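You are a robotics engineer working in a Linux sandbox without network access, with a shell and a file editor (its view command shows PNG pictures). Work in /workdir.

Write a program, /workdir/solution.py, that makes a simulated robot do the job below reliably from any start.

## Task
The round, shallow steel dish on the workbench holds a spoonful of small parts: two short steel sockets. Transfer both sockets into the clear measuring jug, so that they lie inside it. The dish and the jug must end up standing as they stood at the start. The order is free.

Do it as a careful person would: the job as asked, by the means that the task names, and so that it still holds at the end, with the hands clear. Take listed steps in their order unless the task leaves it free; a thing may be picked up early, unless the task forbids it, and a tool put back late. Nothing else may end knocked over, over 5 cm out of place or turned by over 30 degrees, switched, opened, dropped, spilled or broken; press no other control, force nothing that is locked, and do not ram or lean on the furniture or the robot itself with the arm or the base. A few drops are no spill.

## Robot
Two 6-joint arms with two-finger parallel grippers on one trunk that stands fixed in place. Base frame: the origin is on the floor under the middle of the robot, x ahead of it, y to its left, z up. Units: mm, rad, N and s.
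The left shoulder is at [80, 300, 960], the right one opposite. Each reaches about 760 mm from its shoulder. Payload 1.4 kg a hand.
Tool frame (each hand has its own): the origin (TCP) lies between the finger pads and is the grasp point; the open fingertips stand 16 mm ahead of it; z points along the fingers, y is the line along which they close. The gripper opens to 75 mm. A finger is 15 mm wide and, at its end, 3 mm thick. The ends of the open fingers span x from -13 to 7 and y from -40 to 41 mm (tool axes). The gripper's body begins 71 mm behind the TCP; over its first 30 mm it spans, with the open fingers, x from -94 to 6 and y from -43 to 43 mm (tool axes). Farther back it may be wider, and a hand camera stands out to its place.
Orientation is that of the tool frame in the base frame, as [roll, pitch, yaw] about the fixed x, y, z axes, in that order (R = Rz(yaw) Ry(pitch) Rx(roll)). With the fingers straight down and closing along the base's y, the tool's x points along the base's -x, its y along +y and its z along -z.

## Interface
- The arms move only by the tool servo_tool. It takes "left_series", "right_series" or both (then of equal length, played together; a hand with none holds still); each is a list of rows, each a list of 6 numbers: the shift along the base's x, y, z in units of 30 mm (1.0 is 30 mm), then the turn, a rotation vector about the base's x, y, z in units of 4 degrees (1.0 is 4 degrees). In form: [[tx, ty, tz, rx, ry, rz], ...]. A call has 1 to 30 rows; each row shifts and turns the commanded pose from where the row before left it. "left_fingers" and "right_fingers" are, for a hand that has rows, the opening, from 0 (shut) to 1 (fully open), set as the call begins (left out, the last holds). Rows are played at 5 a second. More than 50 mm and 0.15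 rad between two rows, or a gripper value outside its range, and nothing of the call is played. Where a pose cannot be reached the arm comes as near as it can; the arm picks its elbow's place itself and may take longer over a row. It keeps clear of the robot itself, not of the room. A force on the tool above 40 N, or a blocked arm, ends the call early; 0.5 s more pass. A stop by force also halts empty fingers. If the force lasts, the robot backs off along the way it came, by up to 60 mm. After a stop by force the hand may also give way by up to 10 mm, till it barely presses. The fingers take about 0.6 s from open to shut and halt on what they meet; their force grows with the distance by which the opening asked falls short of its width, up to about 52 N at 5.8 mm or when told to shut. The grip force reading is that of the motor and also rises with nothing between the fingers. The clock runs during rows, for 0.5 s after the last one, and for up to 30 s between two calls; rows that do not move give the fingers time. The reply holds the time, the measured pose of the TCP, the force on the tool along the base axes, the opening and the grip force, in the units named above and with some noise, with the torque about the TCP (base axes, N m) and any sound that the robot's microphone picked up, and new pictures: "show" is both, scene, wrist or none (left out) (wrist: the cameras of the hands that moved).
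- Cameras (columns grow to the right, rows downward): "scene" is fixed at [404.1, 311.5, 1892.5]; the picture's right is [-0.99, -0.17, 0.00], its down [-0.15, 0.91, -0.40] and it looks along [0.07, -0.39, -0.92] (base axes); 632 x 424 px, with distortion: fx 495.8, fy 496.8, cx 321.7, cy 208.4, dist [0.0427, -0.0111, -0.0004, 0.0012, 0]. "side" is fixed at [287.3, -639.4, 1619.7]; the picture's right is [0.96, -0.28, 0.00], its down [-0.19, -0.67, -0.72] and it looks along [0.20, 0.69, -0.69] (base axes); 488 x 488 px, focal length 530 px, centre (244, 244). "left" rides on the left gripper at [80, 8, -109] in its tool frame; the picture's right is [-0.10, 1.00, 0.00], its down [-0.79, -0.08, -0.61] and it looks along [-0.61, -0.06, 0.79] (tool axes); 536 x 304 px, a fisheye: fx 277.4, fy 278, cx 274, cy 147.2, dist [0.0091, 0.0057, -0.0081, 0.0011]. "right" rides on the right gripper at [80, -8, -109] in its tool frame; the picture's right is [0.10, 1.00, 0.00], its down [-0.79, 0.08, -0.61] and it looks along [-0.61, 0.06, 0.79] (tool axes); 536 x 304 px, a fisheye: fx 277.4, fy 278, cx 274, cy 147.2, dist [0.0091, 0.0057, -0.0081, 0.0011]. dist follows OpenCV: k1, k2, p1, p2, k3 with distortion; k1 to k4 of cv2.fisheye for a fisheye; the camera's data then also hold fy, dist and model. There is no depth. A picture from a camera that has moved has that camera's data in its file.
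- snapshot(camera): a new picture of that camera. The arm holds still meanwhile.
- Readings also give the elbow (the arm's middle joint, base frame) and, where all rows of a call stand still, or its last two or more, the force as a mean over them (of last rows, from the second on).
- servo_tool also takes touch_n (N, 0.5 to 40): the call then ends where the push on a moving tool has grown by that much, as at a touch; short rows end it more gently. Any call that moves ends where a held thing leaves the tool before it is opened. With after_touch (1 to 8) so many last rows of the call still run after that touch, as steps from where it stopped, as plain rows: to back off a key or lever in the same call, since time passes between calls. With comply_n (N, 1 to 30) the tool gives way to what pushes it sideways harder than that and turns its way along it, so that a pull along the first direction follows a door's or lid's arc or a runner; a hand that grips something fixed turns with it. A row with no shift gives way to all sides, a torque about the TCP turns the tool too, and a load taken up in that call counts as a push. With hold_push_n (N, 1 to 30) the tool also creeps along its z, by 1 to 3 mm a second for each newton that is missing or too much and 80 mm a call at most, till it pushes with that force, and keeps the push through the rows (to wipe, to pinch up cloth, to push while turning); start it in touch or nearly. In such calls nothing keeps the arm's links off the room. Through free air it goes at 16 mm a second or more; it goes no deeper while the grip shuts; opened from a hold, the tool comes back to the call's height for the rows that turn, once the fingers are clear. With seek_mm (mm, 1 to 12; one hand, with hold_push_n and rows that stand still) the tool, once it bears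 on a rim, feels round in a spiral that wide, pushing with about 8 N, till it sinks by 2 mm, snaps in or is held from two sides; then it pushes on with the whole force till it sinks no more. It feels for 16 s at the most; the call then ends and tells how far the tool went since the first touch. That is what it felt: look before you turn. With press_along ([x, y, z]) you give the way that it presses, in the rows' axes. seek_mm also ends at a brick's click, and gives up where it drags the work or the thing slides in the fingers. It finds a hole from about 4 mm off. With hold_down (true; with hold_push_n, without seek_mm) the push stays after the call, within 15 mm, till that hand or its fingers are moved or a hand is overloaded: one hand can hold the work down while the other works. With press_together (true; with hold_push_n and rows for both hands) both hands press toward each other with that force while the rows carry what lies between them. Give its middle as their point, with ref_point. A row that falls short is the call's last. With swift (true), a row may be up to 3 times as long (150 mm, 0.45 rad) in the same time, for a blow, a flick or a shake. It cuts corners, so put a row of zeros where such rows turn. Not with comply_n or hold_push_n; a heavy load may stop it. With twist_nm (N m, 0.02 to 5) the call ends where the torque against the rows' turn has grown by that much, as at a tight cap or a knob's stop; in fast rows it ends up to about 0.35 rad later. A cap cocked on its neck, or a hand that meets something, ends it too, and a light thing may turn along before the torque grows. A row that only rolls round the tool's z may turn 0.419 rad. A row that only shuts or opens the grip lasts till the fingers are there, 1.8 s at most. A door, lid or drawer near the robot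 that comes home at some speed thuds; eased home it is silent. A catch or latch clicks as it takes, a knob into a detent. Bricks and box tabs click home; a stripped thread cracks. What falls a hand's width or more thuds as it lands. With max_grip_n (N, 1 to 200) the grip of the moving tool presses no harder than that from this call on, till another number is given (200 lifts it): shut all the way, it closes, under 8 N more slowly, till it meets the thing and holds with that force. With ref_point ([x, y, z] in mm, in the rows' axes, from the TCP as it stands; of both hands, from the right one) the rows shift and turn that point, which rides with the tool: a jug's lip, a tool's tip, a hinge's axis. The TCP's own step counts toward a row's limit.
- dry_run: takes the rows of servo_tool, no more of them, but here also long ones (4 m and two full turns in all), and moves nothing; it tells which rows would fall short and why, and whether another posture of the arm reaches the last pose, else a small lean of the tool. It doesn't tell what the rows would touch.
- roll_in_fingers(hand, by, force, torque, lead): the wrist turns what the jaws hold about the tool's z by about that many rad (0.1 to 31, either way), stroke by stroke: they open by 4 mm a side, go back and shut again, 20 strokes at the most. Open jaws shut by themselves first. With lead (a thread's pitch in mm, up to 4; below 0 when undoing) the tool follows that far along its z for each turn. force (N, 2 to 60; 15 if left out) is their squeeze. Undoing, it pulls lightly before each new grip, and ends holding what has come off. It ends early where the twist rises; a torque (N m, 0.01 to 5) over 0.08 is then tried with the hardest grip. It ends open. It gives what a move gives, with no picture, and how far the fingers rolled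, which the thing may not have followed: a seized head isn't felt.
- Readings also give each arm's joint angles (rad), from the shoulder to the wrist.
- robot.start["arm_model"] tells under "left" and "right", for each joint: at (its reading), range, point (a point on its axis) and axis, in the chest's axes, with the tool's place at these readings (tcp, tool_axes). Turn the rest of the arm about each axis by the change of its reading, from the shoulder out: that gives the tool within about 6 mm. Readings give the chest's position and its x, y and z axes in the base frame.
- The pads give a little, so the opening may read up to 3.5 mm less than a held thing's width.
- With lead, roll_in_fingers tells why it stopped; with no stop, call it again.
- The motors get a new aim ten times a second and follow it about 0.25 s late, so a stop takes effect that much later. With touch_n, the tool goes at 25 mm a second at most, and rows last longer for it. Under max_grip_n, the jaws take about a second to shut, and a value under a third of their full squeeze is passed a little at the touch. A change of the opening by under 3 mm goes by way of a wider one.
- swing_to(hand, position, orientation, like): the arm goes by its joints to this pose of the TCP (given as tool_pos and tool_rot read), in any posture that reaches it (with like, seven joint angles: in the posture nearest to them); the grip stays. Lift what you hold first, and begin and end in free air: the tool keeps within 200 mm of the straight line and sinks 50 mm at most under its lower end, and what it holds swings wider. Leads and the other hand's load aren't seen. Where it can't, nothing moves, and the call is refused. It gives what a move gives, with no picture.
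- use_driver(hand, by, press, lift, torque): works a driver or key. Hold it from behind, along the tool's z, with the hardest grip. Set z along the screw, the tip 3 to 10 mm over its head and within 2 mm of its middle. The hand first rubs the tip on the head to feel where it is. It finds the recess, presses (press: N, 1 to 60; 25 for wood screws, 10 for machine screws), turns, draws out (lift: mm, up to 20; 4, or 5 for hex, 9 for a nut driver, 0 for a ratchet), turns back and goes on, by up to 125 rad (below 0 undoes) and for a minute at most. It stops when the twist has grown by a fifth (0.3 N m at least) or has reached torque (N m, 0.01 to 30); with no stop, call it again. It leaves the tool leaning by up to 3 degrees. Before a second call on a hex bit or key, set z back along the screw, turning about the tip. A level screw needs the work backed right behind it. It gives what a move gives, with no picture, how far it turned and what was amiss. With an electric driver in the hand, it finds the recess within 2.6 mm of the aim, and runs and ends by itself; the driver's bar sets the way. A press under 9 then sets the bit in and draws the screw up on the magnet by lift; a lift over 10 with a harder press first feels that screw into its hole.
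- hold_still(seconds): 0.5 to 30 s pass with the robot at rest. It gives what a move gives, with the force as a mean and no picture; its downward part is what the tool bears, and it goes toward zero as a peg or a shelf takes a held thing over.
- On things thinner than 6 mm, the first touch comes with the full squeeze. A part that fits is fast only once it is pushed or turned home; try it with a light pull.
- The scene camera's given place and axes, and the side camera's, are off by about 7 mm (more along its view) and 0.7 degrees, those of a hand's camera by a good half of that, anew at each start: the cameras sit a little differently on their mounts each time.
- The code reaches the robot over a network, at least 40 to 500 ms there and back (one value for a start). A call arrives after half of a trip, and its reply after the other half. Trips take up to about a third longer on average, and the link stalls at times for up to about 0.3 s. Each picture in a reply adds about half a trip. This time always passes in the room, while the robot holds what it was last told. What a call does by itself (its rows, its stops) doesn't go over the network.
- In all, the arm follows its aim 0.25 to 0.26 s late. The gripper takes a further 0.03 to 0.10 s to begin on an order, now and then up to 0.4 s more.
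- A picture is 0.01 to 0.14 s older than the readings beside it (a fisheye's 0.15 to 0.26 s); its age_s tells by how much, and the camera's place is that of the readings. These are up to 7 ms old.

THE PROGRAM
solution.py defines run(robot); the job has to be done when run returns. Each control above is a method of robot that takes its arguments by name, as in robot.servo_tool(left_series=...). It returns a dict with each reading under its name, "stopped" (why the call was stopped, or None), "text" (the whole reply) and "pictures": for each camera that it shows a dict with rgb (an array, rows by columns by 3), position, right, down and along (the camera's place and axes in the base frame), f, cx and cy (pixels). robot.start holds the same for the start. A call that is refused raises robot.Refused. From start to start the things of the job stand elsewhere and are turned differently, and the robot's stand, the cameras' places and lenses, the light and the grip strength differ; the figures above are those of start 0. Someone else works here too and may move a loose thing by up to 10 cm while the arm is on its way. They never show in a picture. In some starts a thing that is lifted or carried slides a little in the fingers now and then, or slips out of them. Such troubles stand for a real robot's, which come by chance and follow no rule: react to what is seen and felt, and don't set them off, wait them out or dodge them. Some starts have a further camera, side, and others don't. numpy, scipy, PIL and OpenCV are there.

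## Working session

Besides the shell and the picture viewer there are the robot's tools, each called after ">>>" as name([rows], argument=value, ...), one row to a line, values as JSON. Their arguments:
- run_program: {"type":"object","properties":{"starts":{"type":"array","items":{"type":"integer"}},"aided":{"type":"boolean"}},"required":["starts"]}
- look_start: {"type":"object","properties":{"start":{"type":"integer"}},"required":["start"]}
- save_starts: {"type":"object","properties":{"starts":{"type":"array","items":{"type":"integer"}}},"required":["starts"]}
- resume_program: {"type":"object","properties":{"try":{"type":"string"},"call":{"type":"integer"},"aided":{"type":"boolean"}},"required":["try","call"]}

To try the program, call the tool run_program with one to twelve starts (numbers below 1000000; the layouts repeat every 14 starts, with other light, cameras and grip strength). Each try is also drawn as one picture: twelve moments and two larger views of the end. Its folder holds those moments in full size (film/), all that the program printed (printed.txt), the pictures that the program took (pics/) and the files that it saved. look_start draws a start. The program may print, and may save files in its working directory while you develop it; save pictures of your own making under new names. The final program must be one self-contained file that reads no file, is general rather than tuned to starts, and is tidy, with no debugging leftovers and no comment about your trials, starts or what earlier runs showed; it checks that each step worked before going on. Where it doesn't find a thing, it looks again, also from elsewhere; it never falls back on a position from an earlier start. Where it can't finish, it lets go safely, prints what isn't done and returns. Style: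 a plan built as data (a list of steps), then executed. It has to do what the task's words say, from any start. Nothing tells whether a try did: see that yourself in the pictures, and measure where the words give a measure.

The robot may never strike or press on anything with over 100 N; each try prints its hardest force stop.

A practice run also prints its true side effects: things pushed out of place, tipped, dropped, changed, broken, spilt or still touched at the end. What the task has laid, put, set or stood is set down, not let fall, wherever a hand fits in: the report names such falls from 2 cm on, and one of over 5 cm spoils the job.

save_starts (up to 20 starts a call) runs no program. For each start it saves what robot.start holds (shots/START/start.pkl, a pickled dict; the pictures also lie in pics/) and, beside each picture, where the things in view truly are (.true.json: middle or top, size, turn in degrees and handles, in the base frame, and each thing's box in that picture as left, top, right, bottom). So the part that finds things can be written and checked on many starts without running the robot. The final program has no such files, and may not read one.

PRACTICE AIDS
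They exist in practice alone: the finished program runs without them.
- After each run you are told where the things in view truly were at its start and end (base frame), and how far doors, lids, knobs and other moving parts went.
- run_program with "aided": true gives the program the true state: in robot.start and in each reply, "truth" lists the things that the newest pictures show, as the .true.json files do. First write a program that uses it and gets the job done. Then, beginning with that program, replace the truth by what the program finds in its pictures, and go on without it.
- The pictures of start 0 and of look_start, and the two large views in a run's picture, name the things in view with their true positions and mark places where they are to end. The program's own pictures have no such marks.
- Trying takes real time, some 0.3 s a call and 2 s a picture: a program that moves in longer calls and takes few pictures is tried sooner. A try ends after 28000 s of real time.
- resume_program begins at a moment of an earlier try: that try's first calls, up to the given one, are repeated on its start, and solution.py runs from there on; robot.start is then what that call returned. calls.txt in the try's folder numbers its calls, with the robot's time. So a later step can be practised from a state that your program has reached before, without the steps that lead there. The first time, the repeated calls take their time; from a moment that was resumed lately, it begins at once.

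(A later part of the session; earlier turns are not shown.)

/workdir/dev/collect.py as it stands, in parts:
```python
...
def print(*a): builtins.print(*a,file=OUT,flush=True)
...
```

```bash
cd /workdir && cat runs/012_start4/trace.txt | cut -c1-260; ls runs/012_start4; cat runs/012_start4/calls.txt | cut -c1-400
```

```text
   clear_hands r 1.7 at [ 376.5 -297.1  948.3] trail [-2.   0.9 -6.1] lean 1 F [-0.1, 0.1, -1.4] gap 75.1   [([589.0, 95.0, 908.0], 0), ([589.0, 145.0, 908.0], 0)]
   clear_hands r 4.5 at [ 274.9 -449.6  989.6] trail [-0.1  0.4 -0.4] lean 6 F [3.0, -2.4, 1.7] gap 75.1   [([589.0, 95.0, 908.0], 0), ([589.0, 145.0, 908.0], 0)]
   clear_hands l 6.3 at [379.2 299.4 947.1] trail [-0.4 -0.1 -8.1] lean 1 F [0.5, -0.2, -1.5] gap 75.2   [([589.0, 95.0, 908.0], 0), ([589.0, 145.0, 908.0], 0)]
   clear_hands l 9.1 at [275.1 450.9 987.6] trail [ 0.1  0.9 -2.4] lean 6 F [3.6, 2.4, 1.6] gap 75.2   [([589.0, 95.0, 908.0], 0), ([589.0, 145.0, 908.0], 0)]
survey {'dish': [0.93, 0.29], 'jug': 0.94} drift [0. 0. 0.]
   dish [613. 129. 922.] jug [ 639. -154.  885.] in 0
   look_into_dish l 13.9 at [ 374.6  204.6 1020.9] trail [-0.7  2.   0.9] lean 20 F [-4.9, 1.1, -2.8] gap 75.2   [([589.0, 95.0, 908.0], 0), ([589.0, 145.0, 908.0], 0)]
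   look_into_dish l 16.7 at [547.1 151.  985.6] trail [1.  1.3 0.6] lean 24 F [-11.2, 2.5, -5.3] gap 75.2   [([589.0, 95.0, 908.0], 0), ([589.0, 145.0, 908.0], 0)]
look_into_dish {'score': 0.54, 'share': 0.72, 'socks': [[[604.0, 103.5, 894.0], 1.43, 0.93, 0.35], [[602.5, 154.5, 894.0], 1.16, 0.87, 0.27]]} drift [  7.2  15.2 -10.4]
   grasp [598.  155.7 915.8] 48.0 9.9 swing 0.0
   close_in l 18.6 at [563.6 164.9 967.2] trail [-0.6  0.1 -8.7] lean 28 F [10.0, -3.4, 3.9] gap 48.1   [([589.0, 95.0, 908.0], 0), ([589.0, 145.0, 908.0], 0)]
   close_in l 20.8 at [583.7 159.9 956.3] trail [-1.6  0.8  3.5] lean 28 F [-9.2, 2.7, -3.0] gap 48.1   [([589.0, 95.0, 908.0], 0), ([589.0, 145.0, 908.0], 0)]
close_in {'score': 0.62, 'share': 0.75, 'gone': [[0.78, 0.79], [0.93, 1.0], [0.79, 0.9], [0.93, 1.0]]} drift [ 9.2 15.2 -8.9]
   grip l 23.9 at [600.2 155.5 920.9] trail [0.6 0.5 8.6] lean 28 F [-1.2, -1.5, 1.0] gap 48.1   [([589.0, 95.0, 908.0], 0), ([589.0, 145.0, 908.0], 0)]
   grip l 25.5 at [598.3 155.4 913. ] trail [1.  0.2 5.8] lean 28 F [7.6, -1.6, 4.7] gap 48.1   [([589.0, 95.0, 908.0], 0), ([589.0, 145.0, 908.0], 0)]
   grip l 27.5 at [598.8 155.2 913. ] trail [ 1.5 -0.   5.8] lean 28 F [3.6, -1.3, 3.6] gap 22.2   [([589.0, 95.0, 908.0], 0), ([590.0, 148.0, 908.0], 1)]
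   lift l 30.1 at [585.9 158.9 944.5] trail [ -4.5   0.9 -19.6] lean 28 F [-0.8, -0.6, -4.0] gap 22.2   [([589.0, 95.0, 908.0], 0), ([561.0, 156.0, 920.0], 8)]
   lift l 33.1 at [ 614.4  130.7 1086.4] trail [1.4 1.7 1.4] lean 50 F [4.1, 0.3, 2.6] gap 22.2   [([589.0, 95.0, 908.0], 0), ([606.0, 125.0, 1071.0], 21)]
   carry l 38.1 at [ 627.  -141.  1087.2] trail [-0.2  3.7  2.2] lean 84 F [-6.4, 5.4, -2.9] gap 22.2   [([589.0, 95.0, 908.0], 0), ([634.0, -149.0, 1068.0], 54)]
carry {'jug': 0.62} drift [ 9.2 15.2 -8.9]
   release l 40.6 at [ 631.2 -146.8 1043. ] trail [ 3.8  1.6 -6.8] lean 84 F [7.8, -6.3, 1.7] gap 22.2   [([589.0, 95.0, 908.0], 0), ([640.0, -155.0, 1024.0], 54)]
   release l 42.6 at [ 630.7 -147.6 1043.5] trail [ 3.3  0.8 -6.3] lean 84 F [4.6, -3.1, 0.5] gap 38.4  thud [([589.0, 95.0, 908.0], 0), ([613.0, -154.0, 898.0], 180)]
   withdraw l 44.6 at [ 631.3 -146.7 1069.4] trail [  1.5   0.1 -23.6] lean 84 F [-0.8, 1.7, -2.1] gap 38.4   [([589.0, 95.0, 908.0], 0), ([613.0, -154.0, 898.0], 180)]
   withdraw l 49.1 at [ 322.1   95.1 1069.9] trail [ 2.2 -1.7  0.5] lean 20 F [4.4, -3.1, 3.1] gap 38.4   [([589.0, 95.0, 908.0], 0), ([613.0, -154.0, 898.0], 180)]
   withdraw l 53.8 at [283.9 464.6 980.8] trail [-0.3 -0.6 -0.3] lean 6 F [2.6, 2.0, 1.4] gap 38.4   [([589.0, 95.0, 908.0], 0), ([613.0, -154.0, 898.0], 180)]
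confirm {'dish': [0.93, 0.3], 'jug': 0.85, 'change': 0.61} drift [ 9.2 15.2 -8.9]
   dish [613. 129. 922.] jug [ 639. -152.  885.] in 1
   look_into_dish l 58.4 at [ 372.8  204.  1017.9] trail [-2.4  1.4 -2.1] lean 20 F [-1.0, 0.6, -0.7] gap 75.3   [([589.0, 95.0, 908.0], 0), ([613.0, -154.0, 898.0], 180)]
   look_into_dish l 61.2 at [544.9 148.4 987. ] trail [-1.2 -1.3  2. ] lean 24 F [-9.9, 2.8, -5.5] gap 75.3   [([589.0, 95.0, 908.0], 0), ([613.0, -154.0, 898.0], 180)]
look_into_dish {'score': 0.57, 'share': 0.72, 'socks': [[[604.0, 100.5, 894.0], 1.55, 0.88, 0.41]]} drift [  7.1  12.8 -13.8]
   grasp [599.5 105.4 915.6] 50.0 7.8 swing -0.01
   close_in l 63.6 at [566.8 120.3 968. ] trail [ 0.2  2.8 -7.6] lean 32 F [5.9, -1.5, 0.0] gap 50.1   [([589.0, 95.0, 908.0], 0), ([613.0, -154.0, 898.0], 180)]
   close_in l 65.7 at [587.3 112.8 957.3] trail [0.1 3.  4.8] lean 32 F [-1.7, 0.2, 0.7] gap 50.1   [([589.0, 95.0, 908.0], 0), ([613.0, -154.0, 898.0], 180)]
close_in {'score': 0.64, 'share': 0.76, 'gone': [[0.83, 1.0], [0.85, 1.0]]} drift [ 15.   18.4 -11. ]
   grip l 68.9 at [600.2 103.6 921.1] trail [ 0.8  1.2 10.2] lean 32 F [-0.5, 0.8, 2.0] gap 50.1   [([589.0, 95.0, 908.0], 0), ([613.0, -154.0, 898.0], 180)]
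   grip l 70.5 at [600.  104.2 912.4] trail [ 1.3 -0.   7. ] lean 32 F [5.4, -1.7, 3.9] gap 50.1   [([589.0, 95.0, 908.0], 0), ([613.0, -154.0, 898.0], 180)]
   grip l 72.5 at [599.3 100.9 912.2] trail [ 0.6 -3.3  6.8] lean 32 F [5.6, -2.5, 3.7] gap 24.5   [([587.0, 90.0, 908.0], 2), ([613.0, -154.0, 898.0], 180)]
   lift l 75.1 at [589.3 106.4 955.2] trail [ -8.1   0.1 -14.2] lean 32 F [-20.9, 8.1, -8.9] gap 24.5   [([557.0, 104.0, 925.0], 7), ([613.0, -154.0, 898.0], 180)]
   lift l 76.8 at [571.5 114.8 906.5] trail [0. 0. 0.] lean 21 F [8.5, -4.1, 0.8] gap 24.5 STOP stopped in row 2 (left hand): the force on the tool passed its limit at 40 N (the readings are from after the   [([552.0, 108.0, 910.0], 10), ([613.0, -154.0, 898.0
   carry l 82.2 at [ 633.9 -131.3 1034.8] trail [0. 0. 0.] lean 75 F [5.5, -5.1, -1.0] gap 24.5 STOP stopped in row 19 (left hand): the force on the tool passed its limit at 40 N (the readings are from after the  [([626.0, -137.0, 1029.0], 44), ([603.0, -199.0
TROUBLE carry a move ended early (stopped in row 19 (left hand): the force on the tool passed its limit at 40 N (the readings are from after the stop); the commanded pose is now the measured one)
carry {'jug': 0.82} drift [ 15.   18.4 -11. ]
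   withdraw l 84.6 at [ 621.3 -119.6 1086.2] trail [ 1.6  0.  10.7] lean 75 F [5.3, -5.1, 0.6] gap 24.5   [([615.0, -127.0, 1065.0], 44), ([610.0, -189.0, 899.0], 177)]
   withdraw l 88.8 at [ 331.5   99.9 1113.4] trail [ 7.2 -2.6 27.2] lean 20 F [1.6, -1.2, 1.5] gap 24.5   [([323.0, 92.0, 1113.0], 8), ([610.0, -188.0, 898.0], 180)]
   withdraw l 93.2 at [ 291.3  467.8 1005.4] trail [ 1.3 -0.6 26.4] lean 6 F [1.7, 1.0, 1.2] gap 24.5   [([279.0, 440.0, 1010.0], 23), ([610.0, -188.0, 898.0], 180)]
survey {'dish': [0.94, 0.3], 'jug': 0.78, 'change': 0.55} drift [ 15.   18.4 -11. ]
   dish [604. 107. 922.] jug [ 644. -150.  885.] in 2
calls.txt
film
film.png
log.pkl
pics
printed.txt
solution.py
trace.txt
1 1.7 s servo_tool
2 4.5 s servo_tool
3 6.3 s servo_tool
4 9.1 s servo_tool
5 9.4 s snapshot
6 13.9 s servo_tool
7 16.7 s servo_tool
8 18.6 s servo_tool
9 20.8 s servo_tool
10 23.9 s servo_tool
11 25.5 s servo_tool
12 27.5 s servo_tool
13 30.1 s servo_tool
14 33.1 s servo_tool
15 38.1 s servo_tool
16 40.6 s servo_tool
17 42.6 s servo_tool
18 44.6 s servo_tool
19 49.1 s servo_tool
20 53.8 s servo_tool
21 54.1 s snapshot
22 58.4 s servo_tool
23 61.2 s servo_tool
24 63.6 s servo_tool
25 65.7 s servo_tool
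26 68.9 s servo_tool
27 70.5 s servo_tool
28 72.5 s servo_tool
29 75.1 s servo_tool
30 76.8 s servo_tool
31 82.2 s servo_tool
32 84.6 s servo_tool
33 88.8 s servo_tool
34 93.2 s servo_tool
35 93.5 s snapshot
```

```bash
cd /workdir && cat runs/012_start13/trace.txt | cut -c1-200; cat runs/012_start30/trace.txt | cut -c1-200
```

```text
   clear_hands r 1.6 at [ 373.6 -300.2  949.9] trail [-2.7  0.2 -4.5] lean 0 F [0.7, 0.0, -1.7] gap 74.9   [([671.0, 145.0, 908.0], 0), ([671.0, 195.0, 908.0], 0)]
   clear_hands r 4.3 at [ 276.9 -448.1  986.3] trail [ 1.9  1.9 -3.7] lean 6 F [-1.1, 1.9, -0.8] gap 74.9   [([671.0, 145.0, 908.0], 0), ([671.0, 195.0, 908.0], 0)]
   clear_hands l 6.0 at [376.4 299.9 951.1] trail [-0.5  0.6 -4.1] lean 0 F [0.1, -0.2, -1.1] gap 75.3   [([671.0, 145.0, 908.0], 0), ([671.0, 195.0, 908.0], 0)]
   clear_hands l 8.8 at [275.5 447.7 988.9] trail [ 0.5 -2.3 -1.1] lean 6 F [1.3, 0.3, 0.0] gap 75.3   [([671.0, 145.0, 908.0], 0), ([671.0, 195.0, 908.0], 0)]
survey {'dish': [0.86, 0.36], 'jug': 1.0} drift [0. 0. 0.]
   dish [673. 165. 922.] jug [ 676. -106.  885.] in 0
   look_into_dish l 13.3 at [ 380.1  229.2 1019.6] trail [-2.3  0.2 -0.4] lean 20 F [-3.3, 1.3, -2.6] gap 75.3   [([671.0, 145.0, 908.0], 0), ([671.0, 195.0, 908.0], 0)]
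   look_into_dish l 16.5 at [603.6 181.  986.5] trail [-1.   0.9  1.5] lean 32 F [7.9, -1.8, 2.3] gap 75.3   [([671.0, 145.0, 908.0], 0), ([671.0, 195.0, 908.0], 0)]
look_into_dish {'score': 0.67, 'share': 0.89, 'socks': [[[664.0, 189.0, 894.0], 1.23, 0.86, 0.3], [[662.5, 138.0, 894.0], 1.08, 0.84, 0.25]]} drift [-9.  -4.6  3.3]
   grasp [655.5 189.  914.9] 47.0 8.0 swing 0.0
   close_in l 18.8 at [621.5 195.  970. ] trail [ 0.4 -0.4 -4.9] lean 40 F [7.6, -1.4, 2.0] gap 47.1   [([671.0, 145.0, 908.0], 0), ([671.0, 195.0, 908.0], 0)]
   close_in l 20.7 at [641.2 190.6 956.1] trail [-1.5 -0.8  4.3] lean 40 F [-8.0, 0.9, -1.8] gap 47.1   [([671.0, 145.0, 908.0], 0), ([671.0, 195.0, 908.0], 0)]
close_in {'score': 0.79, 'share': 0.91, 'gone': [[0.49, 0.72], [0.74, 0.91], [0.46, 0.72], [0.79, 0.92]]} drift [-9.6 -5.6  0.2]
   grip l 23.6 at [657.3 189.  919.7] trail [ 0.3 -0.8  9.1] lean 40 F [0.0, -1.4, 1.8] gap 47.1   [([671.0, 145.0, 908.0], 0), ([671.0, 195.0, 908.0], 0)]
   grip l 25.1 at [656.4 188.9 910.1] trail [ 1.3 -1.   4.4] lean 40 F [5.2, -0.4, 2.5] gap 47.1   [([671.0, 145.0, 908.0], 0), ([671.0, 195.0, 908.0], 0)]
   grip l 27.0 at [657.8 189.4 910. ] trail [ 2.7 -0.5  4.3] lean 40 F [6.2, -1.5, 2.5] gap 20.0   [([671.0, 145.0, 908.0], 0), ([671.0, 195.0, 908.0], 1)]
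   lift l 29.5 at [648.8 190.2 956.4] trail [ -1.3   0.3 -10.9] lean 40 F [-1.1, -0.4, -2.2] gap 20.0   [([671.0, 145.0, 908.0], 0), ([661.0, 196.0, 954.0], 2)]
   lift l 32.1 at [ 673.4  167.4 1075.8] trail [ 0.4  2.4 -9.2] lean 60 F [1.3, 0.4, -1.1] gap 20.0   [([671.0, 145.0, 908.0], 0), ([686.0, 175.0, 1075.0], 18)]
   carry l 36.8 at [ 662.1  -94.  1090.2] trail [-1.3  3.8  5.2] lean 84 F [-2.3, 3.0, -1.5] gap 20.0   [([671.0, 145.0, 908.0], 0), ([675.0, -89.0, 1089.0], 43)]
carry {'jug': 0.91} drift [-9.6 -5.6  0.2]
   release l 39.4 at [ 665.7  -98.8 1043.3] trail [ 0.9  2.7 -3.5] lean 84 F [7.0, -3.0, 2.0] gap 20.0   [([671.0, 145.0, 908.0], 0), ([678.0, -93.0, 1042.0], 42)]
   release l 42.1 at [ 666.   -97.9 1041.7] trail [ 1.2  3.6 -5.1] lean 84 F [-0.2, 0.6, -0.5] gap 37.9  thud [([671.0, 145.0, 908.0], 0), ([666.0, -115.0, 894.0], 90)]
   withdraw l 44.0 at [ 664.2  -97.2 1102.9] trail [-1.8  0.7 11.2] lean 84 F [3.5, -2.2, 1.9] gap 37.9   [([671.0, 145.0, 908.0], 0), ([666.0, -115.0, 894.0], 90)]
   withdraw l 48.3 at [ 336.6  117.7 1103.4] trail [ 0.8 -1.   0.5] lean 22 F [-1.1, 0.4, -3.2] gap 37.9   [([671.0, 145.0, 908.0], 0), ([666.0, -115.0, 894.0], 90)]
   withdraw l 52.6 at [268.5 444.5 989.4] trail [ 3.1  0.1 -0.8] lean 6 F [2.5, 1.5, 1.2] gap 37.9   [([671.0, 145.0, 908.0], 0), ([666.0, -115.0, 894.0], 90)]
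confirm {'dish': [0.84, 0.36], 'jug': 1.0, 'change': 0.77} drift [-9.6 -5.6  0.2]
   dish [673. 165. 922.] jug [ 676. -106.  885.] in 1
   look_into_dish l 56.8 at [ 379.5  232.2 1019. ] trail [-2.8  3.2 -1. ] lean 20 F [-3.6, 1.3, -2.4] gap 75.2   [([671.0, 145.0, 908.0], 0), ([666.0, -115.0, 894.0], 90)]
   look_into_dish l 59.9 at [604.3 181.3 985.5] trail [-0.3  1.3  0.5] lean 34 F [1.8, 0.3, 0.2] gap 75.2   [([671.0, 145.0, 908.0], 0), ([666.0, -115.0, 894.0], 90)]
look_into_dish {'score': 0.74, 'share': 0.92, 'socks': [[[662.5, 138.0, 894.0], 1.13, 0.83, 0.28]]} drift [-9.1 -3.   0.9]
   grasp [654.8 143.7 914.6] 49.0 7.2 swing -0.01
   close_in l 62.0 at [621.5 155.  967.6] trail [ 0.5  2.2 -7. ] lean 42 F [4.2, -0.3, 0.8] gap 49.1   [([671.0, 145.0, 908.0], 0), ([666.0, -115.0, 894.0], 90)]
   close_in l 63.9 at [641.9 149.8 955.3] trail [-0.3  2.7  3.7] lean 42 F [-7.9, 3.0, -1.5] gap 49.1   [([671.0, 145.0, 908.0], 0), ([666.0, -115.0, 894.0], 90)]
close_in {'score': 0.81, 'share': 0.93, 'gone': [[0.68, 0.87], [0.65, 0.86]]} drift [-8.3 -2.8  0.1]
   grip l 66.8 at [656.  143.3 921.5] trail [ 0.9  2.3 10.6] lean 42 F [0.5, -0.6, 1.9] gap 49.1   [([671.0, 145.0, 908.0], 0), ([666.0, -115.0, 894.0], 90)]
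   grip l 68.5 at [655.3 142.8 910. ] trail [1.4 1.4 6. ] lean 42 F [2.7, -0.5, 1.8] gap 49.1   [([671.0, 145.0, 908.0], 0), ([666.0, -115.0, 894.0], 90)]
   grip l 70.4 at [657.5 143.6 910. ] trail [3.6 2.2 6. ] lean 42 F [6.1, -1.8, 1.6] gap 21.9   [([677.0, 146.0, 908.0], 1), ([666.0, -115.0, 894.0], 90)]
   lift l 72.9 at [649.1 146.4 970. ] trail [-0.8  1.4  2.7] lean 43 F [-3.5, 1.4, -0.3] gap 21.9   [([669.0, 148.0, 968.0], 2), ([666.0, -115.0, 894.0], 90)]
   lift l 75.6 at [ 671.9  162.6 1080.8] trail [-1.1 -2.4 -4.2] lean 60 F [2.8, -1.1, 0.9] gap 21.9   [([690.0, 162.0, 1083.0], 15), ([666.0, -115.0, 894.0], 90)]
   carry l 80.4 at [ 662.1  -96.3 1090.1] trail [-1.4  1.4  5.1] lean 84 F [-3.8, 1.4, 0.2] gap 21.9   [([678.0, -97.0, 1095.0], 39), ([666.0, -115.0, 894.0], 90)]
carry {'jug': 0.75} drift [-8.3 -2.8  0.1]
   release l 82.7 at [ 666.3  -99.2 1035.9] trail [  1.4  -0.  -11. ] lean 84 F [4.3, -2.0, 0.0] gap 21.9   [([683.0, -100.0, 1039.0], 38), ([666.0, -115.0, 894.0], 90)]
   release l 85.1 at [ 666.1  -98.5 1034.8] trail [  1.2   0.7 -12.1] lean 84 F [1.8, -1.4, 0.2] gap 37.9  thud [([668.0, -93.0, 895.0], 90), ([664.0, -118.0, 894.0], 90)]
   withdraw l 87.0 at [ 664.8  -97.2 1095. ] trail [-1.3  1.3 10.2] lean 84 F [-3.9, 3.0, -1.5] gap 37.9   [([668.0, -93.0, 895.0], 90), ([664.0, -118.0, 894.0], 90)]
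   withdraw l 91.3 at [ 338.1  118.1 1092.7] trail [ 2.1 -0.7 -2.3] lean 20 F [2.6, -3.0, 3.1] gap 37.9   [([668.0, -93.0, 895.0], 90), ([664.0, -118.0, 894.0], 90)]
   withdraw l 95.6 at [267.5 446.1 988.1] trail [ 0.8 -1.1 -2. ] lean 6 F [3.9, 1.3, 1.9] gap 37.9   [([668.0, -93.0, 895.0], 90), ([664.0, -118.0, 894.0], 90)]
confirm {'dish': [0.82, 0.36], 'jug': 1.0, 'change': 0.66} drift [-8.3 -2.8  0.1]
   dish [675. 167. 922.] jug [ 676. -106.  885.] in 2
   clear_hands r 1.7 at [ 285.3 -300.   950.6] trail [-1.5  0.3 -4.1] lean 1 F [0.7, -1.1, -0.5] gap 75.0   [([610.0, 39.0, 908.0], 0), ([610.0, 89.0, 908.0], 0)]
   clear_hands r 4.5 at [ 274.2 -448.7  990.1] trail [-0.8  1.3  0.1] lean 6 F [-2.6, 2.3, -0.9] gap 75.0   [([610.0, 39.0, 908.0], 0), ([610.0, 89.0, 908.0], 0)]
   clear_hands l 6.4 at [376.9 300.2 951.1] trail [-1.8 -0.1 -4.7] lean 0 F [1.3, 0.8, -1.8] gap 75.0   [([610.0, 39.0, 908.0], 0), ([610.0, 89.0, 908.0], 0)]
   clear_hands l 9.2 at [275.5 449.9 988.8] trail [ 0.5 -0.1 -1.2] lean 6 F [2.6, 1.8, 1.1] gap 75.0   [([610.0, 39.0, 908.0], 0), ([610.0, 89.0, 908.0], 0)]
survey {'dish': [0.96, 0.29], 'jug': 1.0} drift [0. 0. 0.]
   dish [618.  63. 922.] jug [ 553. -252.  885.] in 0
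   look_into_dish l 13.9 at [ 360.9  171.4 1020.4] trail [-2.9  0.4  0.4] lean 20 F [-1.7, 1.9, -1.8] gap 75.0   [([610.0, 39.0, 908.0], 0), ([610.0, 89.0, 908.0], 0)]
   look_into_dish l 17.0 at [552.1  91.1 988.7] trail [-1.4  0.7  3.7] lean 28 F [-10.7, 4.4, -4.8] gap 75.0   [([610.0, 39.0, 908.0], 0), ([610.0, 89.0, 908.0], 0)]
look_into_dish {'score': 0.57, 'share': 0.79, 'socks': [[[610.5, 88.5, 894.0], 1.09, 0.77, 0.28], [[606.0, 39.0, 894.0], 1.0, 0.87, 0.18]]} drift [ -5.8   8.8 -16.1]
   grasp [603.6  90.6 915.3] 47.0 8.6 swing 0.0
   close_in l 19.5 at [570.3 100.2 972.8] trail [-0.7 -3.  -2.5] lean 36 F [8.2, -3.2, 4.0] gap 47.2   [([610.0, 39.0, 908.0], 0), ([610.0, 89.0, 908.0], 0)]
   close_in l 21.6 at [589.5  93.  957.4] trail [-2.  -2.3  5.1] lean 36 F [-9.6, 4.1, -1.9] gap 47.2   [([610.0, 39.0, 908.0], 0), ([610.0, 89.0, 908.0], 0)]
close_in {'score': 0.72, 'share': 0.86, 'gone': [[0.87, 0.94], [0.88, 1.0], [0.76, 0.84], [0.92, 1.0]]} drift [-1.8  2.4 -7.2]
   grip l 24.8 at [605.1  91.1 919.3] trail [-0.5 -1.7  9.1] lean 36 F [0.7, -0.6, 1.2] gap 47.2   [([610.0, 39.0, 908.0], 0), ([610.0, 89.0, 908.0], 0)]
   grip l 26.4 at [604.7  91.  913.6] trail [ 0.6 -1.3  7.4] lean 36 F [6.7, -2.4, 4.4] gap 47.2   [([610.0, 39.0, 908.0], 0), ([610.0, 89.0, 908.0], 0)]
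   grip l 28.4 at [605.2  89.8 913.7] trail [ 1.1 -2.5  7.5] lean 36 F [6.2, -2.4, 2.7] gap 22.6   [([610.0, 39.0, 908.0], 0), ([611.0, 89.0, 908.0], 0)]
   lift l 31.0 at [602.   90.4 969.7] trail [-1.3 -0.3 -0.5] lean 36 F [-6.4, 2.3, -2.2] gap 22.6   [([610.0, 39.0, 908.0], 0), ([594.0, 96.0, 944.0], 4)]
   lift l 33.8 at [ 618.6   64.8 1076.5] trail [ 0.7  1.8 -8.5] lean 56 F [8.2, -3.1, 4.5] gap 21.8   [([610.0, 39.0, 908.0], 0), ([630.0, 63.0, 1068.0], 17)]
   carry l 39.4 at [ 544.4 -239.6 1079.3] trail [ 1.4  1.2 -5.7] lean 84 F [3.2, -3.5, 0.8] gap 21.8   [([610.0, 39.0, 908.0], 0), ([558.0, -245.0, 1065.0], 45)]
carry {'jug': 0.32} drift [-1.8  2.4 -7.2]
   release l 41.8 at [ 544.  -240.7 1045.3] trail [  2.5   1.4 -12.5] lean 84 F [6.5, -7.2, 1.4] gap 21.8   [([610.0, 39.0, 908.0], 0), ([559.0, -248.0, 1032.0], 44)]
   release l 43.8 at [ 543.7 -240.7 1045.3] trail [  2.2   1.4 -12.5] lean 84 F [-0.7, 0.9, -1.9] gap 38.0  thud [([610.0, 39.0, 908.0], 0), ([525.0, -224.0, 898.0], 180)]
   withdraw l 45.9 at [ 543.4 -238.4 1075. ] trail [  1.2   0.6 -19.3] lean 84 F [1.8, -1.8, -0.8] gap 38.0   [([610.0, 39.0, 908.0], 0), ([525.0, -224.0, 898.0], 180)]
   withdraw l 50.3 at [ 281.    53.6 1073.9] trail [ 0.5 -0.9 -1.1] lean 20 F [1.5, -3.1, 3.0] gap 38.0   [([610.0, 39.0, 908.0], 0), ([525.0, -224.0, 898.0], 180)]
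   withdraw l 55.3 at [272.5 453.2 982.4] trail [-0.7  0.8 -0.4] lean 6 F [2.6, 1.6, 2.0] gap 38.0   [([610.0, 39.0, 908.0], 0), ([525.0, -224.0, 898.0], 180)]
confirm {'dish': [0.96, 0.3], 'jug': 0.9, 'change': 0.65} drift [-1.8  2.4 -7.2]
   dish [619.  63. 922.] jug [ 553. -252.  885.] in 1
   look_into_dish l 60.2 at [ 361.7  172.2 1020.2] trail [-2.1  1.   0.2] lean 20 F [-3.7, 1.1, -2.3] gap 74.5   [([610.0, 39.0, 908.0], 0), ([525.0, -224.0, 898.0], 180)]
   look_into_dish l 63.3 at [554.6  91.2 986.7] trail [0.1 0.9 1.7] lean 30 F [-9.1, 3.5, -3.8] gap 74.5   [([610.0, 39.0, 908.0], 0), ([525.0, -224.0, 898.0], 180)]
look_into_dish {'score': 0.71, 'share': 0.86, 'socks': [[[607.0, 39.0, 894.0], 1.09, 0.91, 0.21]]} drift [ -3.1   7.7 -12.4]
   grasp [601.1  44.6 915.1] 51.0 9.5 swing -0.0
   close_in l 65.7 at [569.8  61.8 967.1] trail [ 0.3  2.1 -8. ] lean 38 F [7.1, -3.5, 2.9] gap 50.9   [([610.0, 39.0, 908.0], 0), ([525.0, -224.0, 898.0], 180)]
   close_in l 67.8 at [588.9  52.  954.8] trail [-0.5  1.8  2.7] lean 38 F [-7.2, 3.4, -2.7] gap 50.9   [([610.0, 39.0, 908.0], 0), ([525.0, -224.0, 898.0], 180)]
close_in {'score': 0.71, 'share': 0.83, 'gone': [[0.82, 1.0], [0.82, 1.0]]} drift [ -1.    5.8 -10.2]
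   grip l 71.0 at [602.2  44.  922.3] trail [0.6 1.1 9.9] lean 38 F [-0.3, 0.4, 2.1] gap 50.9   [([610.0, 39.0, 908.0], 0), ([525.0, -224.0, 898.0], 180)]
   grip l 72.8 at [602.3  44.  911.6] trail [1.8 0.5 6.5] lean 38 F [6.6, -2.9, 3.0] gap 50.6   [([610.0, 39.0, 908.0], 0), ([525.0, -224.0, 898.0], 180)]
   grip l 74.8 at [601.8  40.6 911.4] trail [ 1.3 -2.9  6.3] lean 38 F [6.5, -3.8, 4.0] gap 24.9   [([609.0, 36.0, 908.0], 0), ([525.0, -224.0, 898.0], 180)]
   lift l 77.5 at [591.4  47.2 963.5] trail [-3.3 -0.5 -3. ] lean 38 F [-6.5, 2.5, -2.2] gap 24.9   [([590.0, 46.0, 952.0], 2), ([525.0, -224.0, 898.0], 180)]
   lift l 80.2 at [ 618.9   60.8 1083.9] trail [-0.1 -2.2 -1.1] lean 58 F [7.1, -3.8, 4.8] gap 24.9   [([629.0, 52.0, 1089.0], 21), ([525.0, -224.0, 898.0], 180)]
   carry l 85.8 at [ 542.7 -237.6 1087.3] trail [-0.3  3.2  2.3] lean 86 F [-5.6, 7.1, -1.8] gap 24.6   [([555.0, -247.0, 1078.0], 46), ([525.0, -224.0, 898.0], 180)]
carry {'jug': 0.1} drift [ -1.    5.8 -10.2]
   release l 88.5 at [ 546.1 -243.1 1040.2] trail [  2.7   0.8 -10.9] lean 86 F [6.5, -7.4, 1.6] gap 24.6   [([560.0, -253.0, 1030.0], 46), ([525.0, -224.0, 898.0], 180)]
   release l 90.5 at [ 545.5 -244.2 1040.7] trail [  2.1  -0.3 -10.4] lean 86 F [7.6, -7.7, 1.1] gap 37.8  thud [([520.0, -245.0, 898.0], 180), ([525.0, -223.0, 898.0], 180)]
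   withdraw l 92.6 at [ 543.9 -241.4 1092.3] trail [-0.6  1.6  2.3] lean 86 F [-4.4, 6.1, -1.8] gap 37.8   [([520.0, -245.0, 898.0], 180), ([525.0, -223.0, 898.0], 180)]
   withdraw l 97.0 at [ 283.    52.  1090.9] trail [ 3.  -2.  -1.4] lean 22 F [2.0, -2.7, 3.4] gap 37.8   [([520.0, -245.0, 898.0], 180), ([525.0, -223.0, 898.0], 180)]
   withdraw l 102.0 at [274.1 456.7 979.6] trail [ 0.1  0.9 -0.2] lean 6 F [3.1, 1.4, 0.8] gap 37.8   [([520.0, -245.0, 898.0], 180), ([525.0, -223.0, 898.0], 180)]
confirm {'dish': [0.96, 0.3], 'jug': 0.98, 'change': 0.76} drift [ -1.    5.8 -10.2]
   dish [619.  63. 922.] jug [ 552. -252.  885.] in 2
```

```bash
cd /workdir && python - <<'E'
import pickle,numpy as np
s,L=pickle.load(open('runs/012_start4/log.pkl','rb'))
for e in L:
    if e[1]=='scene': continue
    r=e[4]
    print(e[0],r['clock'],r['left_tool_pos'],r['left_tool_rot'],r['left_joint angles'],r['left_ft_force'],r['left_moment'])
for e in L[-9:-2]:
    if e[1]=='scene': continue
    print(e[0],e[4]['text'][:1200]);print()
print(s['arm_model']['left'])
E
```

```text
clear_hands 1.7 [399.6, 299.2, 885.2] [3.137, 0.011, 3.131] [0.005, 0.466, 0.0, 1.627, 1.038, 1.576, -0.005] [0.4, -0.1, 0.6] [-0.04, -0.02, -0.02]
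clear_hands 4.5 [399.6, 299.2, 885.2] [3.137, 0.011, 3.131] [0.005, 0.466, 0.0, 1.627, 1.038, 1.576, -0.005] [0.1, -0.4, -0.9] [0.03, 0.04, 0.01]
clear_hands 6.3 [379.2, 299.4, 947.1] [3.136, -0.004, 3.131] [0.005, 0.358, 0.0, 1.532, 1.255, 1.576, -0.005] [0.5, -0.2, -1.5] [0.02, -0.06, -0.02]
clear_hands 9.1 [275.1, 450.9, 987.6] [3.135, 0.092, -2.545] [-0.607, 0.047, 0.0, 1.735, 1.267, 1.576, -0.01] [3.6, 2.4, 1.6] [-0.02, 0.08, -0.08]
look_into_dish 13.9 [374.6, 204.6, 1020.9] [-3.14, 0.347, 2.852] [0.293, 0.073, 0.0, 1.585, 1.136, 1.569, 0.003] [-4.9, 1.1, -2.8] [0.04, -0.03, 0.03]
look_into_dish 16.7 [547.1, 151.0, 985.6] [3.141, 0.422, 2.847] [0.297, 0.817, 0.0, 0.663, 1.239, 1.571, 0.002] [-11.2, 2.5, -5.3] [-0.04, -0.1, 0.0]
close_in 18.6 [556.4, 149.7, 977.6] [-3.141, 0.459, 2.876] [0.297, 0.796, 0.0, 0.742, 1.143, 1.585, 0.028] [10.0, -3.4, 3.9] [0.03, 0.06, -0.08]
close_in 20.8 [574.0, 145.2, 964.9] [-3.14, 0.494, 2.878] [0.295, 0.841, 0.0, 0.724, 1.082, 1.585, 0.026] [-9.2, 2.7, -3.0] [0.01, -0.01, 0.0]
grip 23.9 [591.0, 140.3, 929.8] [-3.14, 0.503, 2.878] [0.295, 0.909, 0.0, 0.745, 0.986, 1.585, 0.026] [-1.2, -1.5, 1.0] [0.04, 0.03, 0.01]
grip 25.5 [589.1, 140.2, 921.9] [-3.14, 0.496, 2.876] [0.295, 0.899, 0.0, 0.792, 0.955, 1.585, 0.026] [7.6, -1.6, 4.7] [0.0, 0.15, -0.01]
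grip 27.5 [589.6, 140.0, 921.9] [-3.139, 0.499, 2.88] [0.295, 0.899, 0.0, 0.794, 0.951, 1.585, 0.03] [3.6, -1.3, 3.6] [0.06, 0.1, -0.01]
lift 30.1 [576.7, 143.7, 953.4] [-3.14, 0.433, 2.878] [0.295, 1.005, 0.0, 0.449, 1.257, 1.583, 0.03] [-0.8, -0.6, -4.0] [-0.03, 0.09, 0.01]
lift 33.1 [605.2, 115.5, 1095.3] [-3.135, 0.876, 2.852] [0.332, 0.787, 0.0, 0.45, 1.026, 1.597, 0.026] [4.1, 0.3, 2.6] [-0.03, 0.01, -0.01]
carry 38.1 [617.8, -156.2, 1096.1] [-3.1, 1.464, 2.525] [0.693, 1.002, 0.0, 0.555, 0.12, 1.606, 0.009] [-6.4, 5.4, -2.9] [-0.05, 0.03, 0.06]
release 40.6 [622.0, -162.0, 1051.9] [-3.112, 1.456, 2.513] [0.696, 1.004, 0.0, 0.724, -0.04, 1.607, 0.007] [7.8, -6.3, 1.7] [0.04, 0.09, -0.01]
release 42.6 [621.5, -162.8, 1052.4] [-3.107, 1.459, 2.513] [0.696, 1.002, 0.0, 0.726, -0.045, 1.602, 0.007] [4.6, -3.1, 0.5] [-0.03, 0.02, 0.01]
withdraw 44.6 [622.1, -161.9, 1078.3] [-3.126, 1.419, 2.494] [0.695, 1.148, 0.0, 0.3, 0.276, 1.602, 0.007] [-0.8, 1.7, -2.1] [0.06, 0.06, -0.01]
withdraw 49.1 [312.9, 79.9, 1078.8] [-3.142, 0.353, 2.475] [0.719, 0.159, 0.0, 1.25, 1.382, 1.588, 0.049] [4.4, -3.1, 3.1] [0.0, 0.02, -0.07]
withdraw 53.8 [274.7, 449.4, 989.7] [3.136, 0.089, -2.541] [-0.604, 0.045, 0.0, 1.73, 1.278, 1.574, -0.003] [2.6, 2.0, 1.4] [-0.01, 0.02, -0.03]
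look_into_dish 58.4 [363.6, 188.8, 1026.8] [-3.141, 0.341, 2.843] [0.354, 0.061, 0.0, 1.573, 1.168, 1.59, 0.052] [-1.0, 0.6, -0.7] [-0.02, 0.04, -0.02]
look_into_dish 61.2 [535.7, 133.2, 995.9] [-3.142, 0.424, 2.843] [0.339, 0.801, 0.0, 0.648, 1.269, 1.587, 0.037] [-9.9, 2.8, -5.5] [-0.07, -0.1, 0.05]
close_in 63.6 [559.7, 107.5, 981.8] [-3.141, 0.534, 2.803] [0.372, 0.787, 0.0, 0.763, 1.058, 1.587, 0.028] [5.9, -1.5, 0.0] [0.03, 0.06, 0.02]
close_in 65.7 [573.3, 96.5, 967.8] [-3.14, 0.565, 2.796] [0.38, 0.831, 0.0, 0.756, 0.99, 1.588, 0.03] [-1.7, 0.2, 0.7] [0.02, 0.06, 0.02]
grip 68.9 [585.2, 85.2, 932.1] [-3.138, 0.574, 2.791] [0.391, 0.88, 0.0, 0.815, 0.874, 1.588, 0.033] [-0.5, 0.8, 2.0] [0.0, 0.05, -0.08]
grip 70.5 [585.0, 85.8, 923.4] [-3.138, 0.567, 2.791] [0.389, 0.88, 0.0, 0.846, 0.848, 1.588, 0.033] [5.4, -1.7, 3.9] [0.04, 0.17, -0.05]
grip 72.5 [584.3, 82.5, 923.2] [-3.131, 0.572, 2.789] [0.394, 0.878, 0.0, 0.852, 0.84, 1.583, 0.035] [5.6, -2.5, 3.7] [-0.02, 0.16, -0.02]
lift 75.1 [574.3, 88.0, 966.2] [-3.14, 0.511, 2.787] [0.394, 1.025, 0.0, 0.377, 1.229, 1.59, 0.035] [-20.9, 8.1, -8.9] [-0.09, -0.09, 0.0]
lift 76.8 [556.5, 96.4, 917.5] [3.135, 0.359, 2.787] [0.393, 1.068, 0.0, 0.459, 1.257, 1.59, 0.035] [8.5, -4.1, 0.8] [0.05, 0.08, -0.02]
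carry 82.2 [618.9, -149.7, 1045.8] [3.121, 1.306, 2.48] [0.688, 1.1, 0.0, 0.424, 0.312, 1.616, 0.007] [5.5, -5.1, -1.0] [0.05, 0.11, -0.02]
withdraw 84.6 [606.3, -138.0, 1097.2] [3.121, 1.333, 2.485] [0.688, 1.012, 0.0, 0.405, 0.391, 1.621, 0.007] [5.3, -5.1, 0.6] [0.06, 0.08, 0.03]
withdraw 88.8 [316.5, 81.5, 1124.4] [-3.141, 0.429, 2.499] [0.712, 0.183, 0.0, 1.031, 1.497, 1.599, 0.063] [1.6, -1.2, 1.5] [-0.07, -0.19, -0.02]
withdraw 93.2 [276.3, 449.4, 1016.4] [3.136, 0.15, -2.539] [-0.602, 0.003, 0.0, 1.66, 1.328, 1.576, 0.002] [1.7, 1.0, 1.2] [-0.02, 0.05, -0.04]
grip clock: 70.5
left_tool_pos: [585.0, 85.8, 923.4]
left_tool_rot: [-3.138, 0.567, 2.791]
left_ft_force: [5.4, -1.7, 3.9]
left_mean force: [7.58, -2.94, 4.5]
left_moment: [0.04, 0.17, -0.05]
left_finger_gap: 50.1
left_finger_force: 0.2
left_joint angles: [0.389, 0.88, 0.0, 0.846, 0.848, 1.588, 0.033]
left_elbow: [266.1, 215.0, 1126.4]
right_tool_pos: [273.8, -449.2, 989.0]
right_tool_rot: [-3.141, 0.092, 2.536]
right_ft_force: [0.9, -0.1, 0.1]
right_mean force: [1.56, -0.45, 0.44]
right_moment: [0.01, 0.05, -0.02]
right_finger_gap: 75.1
right_finger_force: 0.1
right_joint angles: [-0.609, 0.038, 0.0, 1.738, 1.272, 1.571, -0.003]
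right_elbow: [82.6, -315.7, 1224.7]
left joints allow a turn about the tool's z of: [2.094, -2.094]
chest position: [-0.1, 0.1, 959.9]
chest axes: [[1.0, 0.0, 0.0001], [0.0, 1.0, 0.0], [-0.0001, 0.0, 1.0]]

grip clock: 72.5
left_tool_pos: [584.3, 82.5, 923.2]
left_tool_rot: [-3.131, 0.572, 2.789]
left_ft_force: [5.6, -2.5, 3.7]
left_mean force: [5.99, -2.33, 3.76]
left_moment: [-0.02, 0.16, -0.02]
left_finger_gap: 24.5
left_finger_force: 58.1
left_joint angles: [0.394, 0.878, 0.0, 0.852, 0.84, 1.583, 0.035]
left_elbow: [267.2, 213.5, 1130.9]
right_tool_pos: [273.8, -449.2, 989.0]
right_tool_rot: [-3.141, 0.092, 2.536]
right_ft_force: [0.9, -1.5, 0.4]
right_mean force: [1.24, -0.65, 0.17]
right_moment: [0.01, 0.03, 0.02]
right_finger_gap: 75.1
right_finger_force: 0.1
right_joint angles: [-0.609, 0.038, 0.0, 1.738, 1.272, 1.571, -0.003]
right_elbow: [82.6, -315.7, 1224.7]
left joints allow a turn about the tool's z of: [2.094, -2.094]
chest position: [-0.0, 0.1, 959.9]
chest axes: [[1.0, 0.0, 0.0001], [0.0, 1.0, 0.0], [-0.0001, 0.0, 1.0]]

lift clock: 75.1
left_tool_pos: [574.3, 88.0, 966.2]
left_tool_rot: [-3.14, 0.511, 2.787]
left_ft_force: [-20.9, 8.1, -8.9]
left_mean force: [-11.48, 4.89, -3.71]
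left_moment: [-0.09, -0.09, 0.0]
left_finger_gap: 24.5
left_finger_force: 58.1
left_joint angles: [0.394, 1.025, 0.0, 0.377, 1.229, 1.59, 0.035]
left_elbow: [287.1, 207.5, 1096.5]
right_tool_pos: [273.8, -449.2, 989.0]
right_tool_rot: [-3.141, 0.092, 2.536]
right_ft_force: [0.9, -1.2, -0.1]
right_mean force: [0.84, -0.53, 0.47]
right_moment: [0.04, -0.01, 0.03]
right_finger_gap: 75.1
right_finger_force: 0.1
right_joint angles: [-0.609, 0.038, 0.0, 1.738, 1.272, 1.571, -0.003]
right_elbow: [82.6, -315.7, 1224.7]
left joints allow a turn about the tool's z of: [2.094, -2.094]
chest position: [-0.0, 0.1, 959.9]
chest axes: [[1.0, 0.0, 0.0], [0.0, 1.0, 0.0], [0.0, 0.0, 1.0]]

lift clock: 76.8
left_tool_pos: [556.5, 96.4, 917.5]
left_tool_rot: [3.135, 0.359, 2.787]
left_ft_force: [8.5, -4.1, 0.8]
left_moment: [0.05, 0.08, -0.02]
left_finger_gap: 24.5
left_finger_force: 57.7
left_joint angles: [0.393, 1.068, 0.0, 0.459, 1.257, 1.59, 0.035]
left_elbow: [296.0, 205.1, 1086.8]
right_tool_pos: [273.8, -449.1, 988.9]
right_tool_rot: [-3.142, 0.093, 2.538]
right_ft_force: [-0.6, 1.2, -0.4]
right_moment: [0.01, -0.04, 0.03]
right_finger_gap: 75.1
right_finger_force: 0.0
right_joint angles: [-0.607, 0.038, 0.0, 1.738, 1.272, 1.571, -0.003]
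right_elbow: [82.6, -315.7, 1224.7]
left joints allow a turn about the tool's z of: [2.094, -2.094]
chest position: [-0.0, 0.1, 959.9]
chest axes: [[1.0, 0.0, 0.0], [0.0, 1.0, 0.0], [0.0, 0.0, 1.0]]
stops so far: 1, the hardest at 40 N
stopped in row 2 (left hand): the force on the tool passed its limit at 40 N (the readings are from after the stop); the commanded pose is now the measured one

carry clock: 82.2
left_tool_pos: [618.9, -149.7, 1045.8]
left_tool_rot: [3.121, 1.306, 2.48]
left_ft_force: [5.5, -5.1, -1.0]
left_moment: [0.05, 0.11, -0.02]
left_finger_gap: 24.5
left_finger_force: 58.0
left_joint angles: [0.688, 1.1, 0.0, 0.424, 0.312, 1.616, 0.007]
left_elbow: [253.6, 138.6, 1079.6]
right_tool_pos: [273.8, -449.1, 988.9]
right_tool_rot: [-3.142, 0.093, 2.538]
right_ft_force: [0.5, -0.8, 0.3]
right_moment: [-0.02, 0.03, 0.01]
right_finger_gap: 75.1
right_finger_force: 0.1
right_joint angles: [-0.607, 0.038, 0.0, 1.738, 1.272, 1.571, -0.003]
right_elbow: [82.6, -315.7, 1224.7]
left joints allow a turn about the tool's z of: [1.92, -1.92]
chest position: [-0.0, 0.1, 959.9]
chest axes: [[1.0, 0.0, 0.0], [0.0, 1.0, 0.0], [0.0, 0.0, 1.0]]
stops so far: 2, the hardest at 40 N
stopped in row 19 (left hand): the force on the tool passed its limit at 40 N (the readings are from after the stop); the commanded pose is now the measured one

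withdraw clock: 84.6
left_tool_pos: [606.3, -138.0, 1097.2]
left_tool_rot: [3.121, 1.333, 2.485]
left_ft_force: [5.3, -5.1, 0.6]
left_mean force: [5.99, -5.03, -0.1]
left_moment: [0.06, 0.08, 0.03]
left_finger_gap: 24.5
left_finger_force: 58.0
left_joint angles: [0.688, 1.012, 0.0, 0.405, 0.391, 1.621, 0.007]
left_elbow: [250.6, 144.3, 1099.0]
right_tool_pos: [273.8, -449.1, 988.9]
right_tool_rot: [-3.142, 0.093, 2.538]
right_ft_force: [-0.2, 0.3, -0.1]
right_mean force: [0.28, 0.13, -0.28]
right_moment: [0.05, -0.01, 0.0]
right_finger_gap: 75.1
right_finger_force: 0.1
right_joint angles: [-0.609, 0.038, 0.0, 1.738, 1.272, 1.571, -0.003]
right_elbow: [82.6, -315.7, 1224.7]
left joints allow a turn about the tool's z of: [1.92, -1.92]
chest position: [-0.0, 0.1, 959.9]
chest axes: [[1.0, 0.0, 0.0], [0.0, 1.0, 0.0], [0.0, 0.0, 1.0]]
stops so far: 2, the hardest at 40 N

withdraw clock: 88.8
left_tool_pos: [316.5, 81.5, 1124.4]
left_tool_rot: [-3.141, 0.429, 2.499]
left_ft_force: [1.6, -1.2, 1.5]
left_mean force: [3.14, -2.68, 3.67]
left_moment: [-0.07, -0.19, -0.02]
left_finger_gap: 24.5
left_finger_force: 57.8
left_joint angles: [0.712, 0.183, 0.0, 1.031, 1.497, 1.599, 0.063]
left_elbow: [113.6, 253.9, 1219.6]
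right_tool_pos: [273.8, -449.1, 988.9]
right_tool_rot: [-3.142, 0.093, 2.538]
right_ft_force: [-0.2, -0.6, -1.1]
right_mean force: [-0.05, -0.23, -0.09]
right_moment: [-0.03, 0.02, 0.0]
right_finger_gap: 75.1
right_finger_force: 0.1
right_joint angles: [-0.609, 0.038, 0.0, 1.738, 1.272, 1.571, -0.003]
right_elbow: [82.6, -315.7, 1224.7]
left joints allow a turn about the tool's z of: [2.269, -2.094]
chest position: [-0.0, 0.1, 959.9]
chest axes: [[1.0, 0.0, 0.0], [0.0, 1.0, 0.0], [0.0, 0.0, 1.0]]
stops so far: 2, the hardest at 40 N

{'at': [0.00471, 0.46565, 0.0, 1.62595, 1.03882, 1.57621, -0.00524], 'range': [[-2.58309, 3.01942], [-1.53589, 2.05949], [0.0, 0.0], [0.03491, 3.05433], [-1.53589, 1.53589], [0.03491, 3.10669], [-2.05949, 2.05949]], 'point': [[60.0, 300.0, -40.9], [80.0, 299.9, 0.0], [80.0, 299.9, 0.0], [198.5, 299.3, 235.9], [440.9, 298.2, 166.0], [481.2, 298.0, 92.4], [442.1, 298.4, 56.7]], 'axis': [[0.0, 0.0, -1.0], [0.0046, 1.0, 0.0], [0.0, 0.0, 0.0], [0.0046, 1.0, 0.0], [0.0046, 1.0, 0.0], [0.9999, -0.0046, 0.011], [-0.0111, -0.0054, 0.9999]], 'slides': [False, False, False, False, False, False, False], 'tcp': [399.6, 299.6, -74.8], 'tool_axes': [[-0.9999, 0.0099, -0.011], [0.0099, 0.9999, 0.0055], [0.0111, 0.0054, -0.9999]]}
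```

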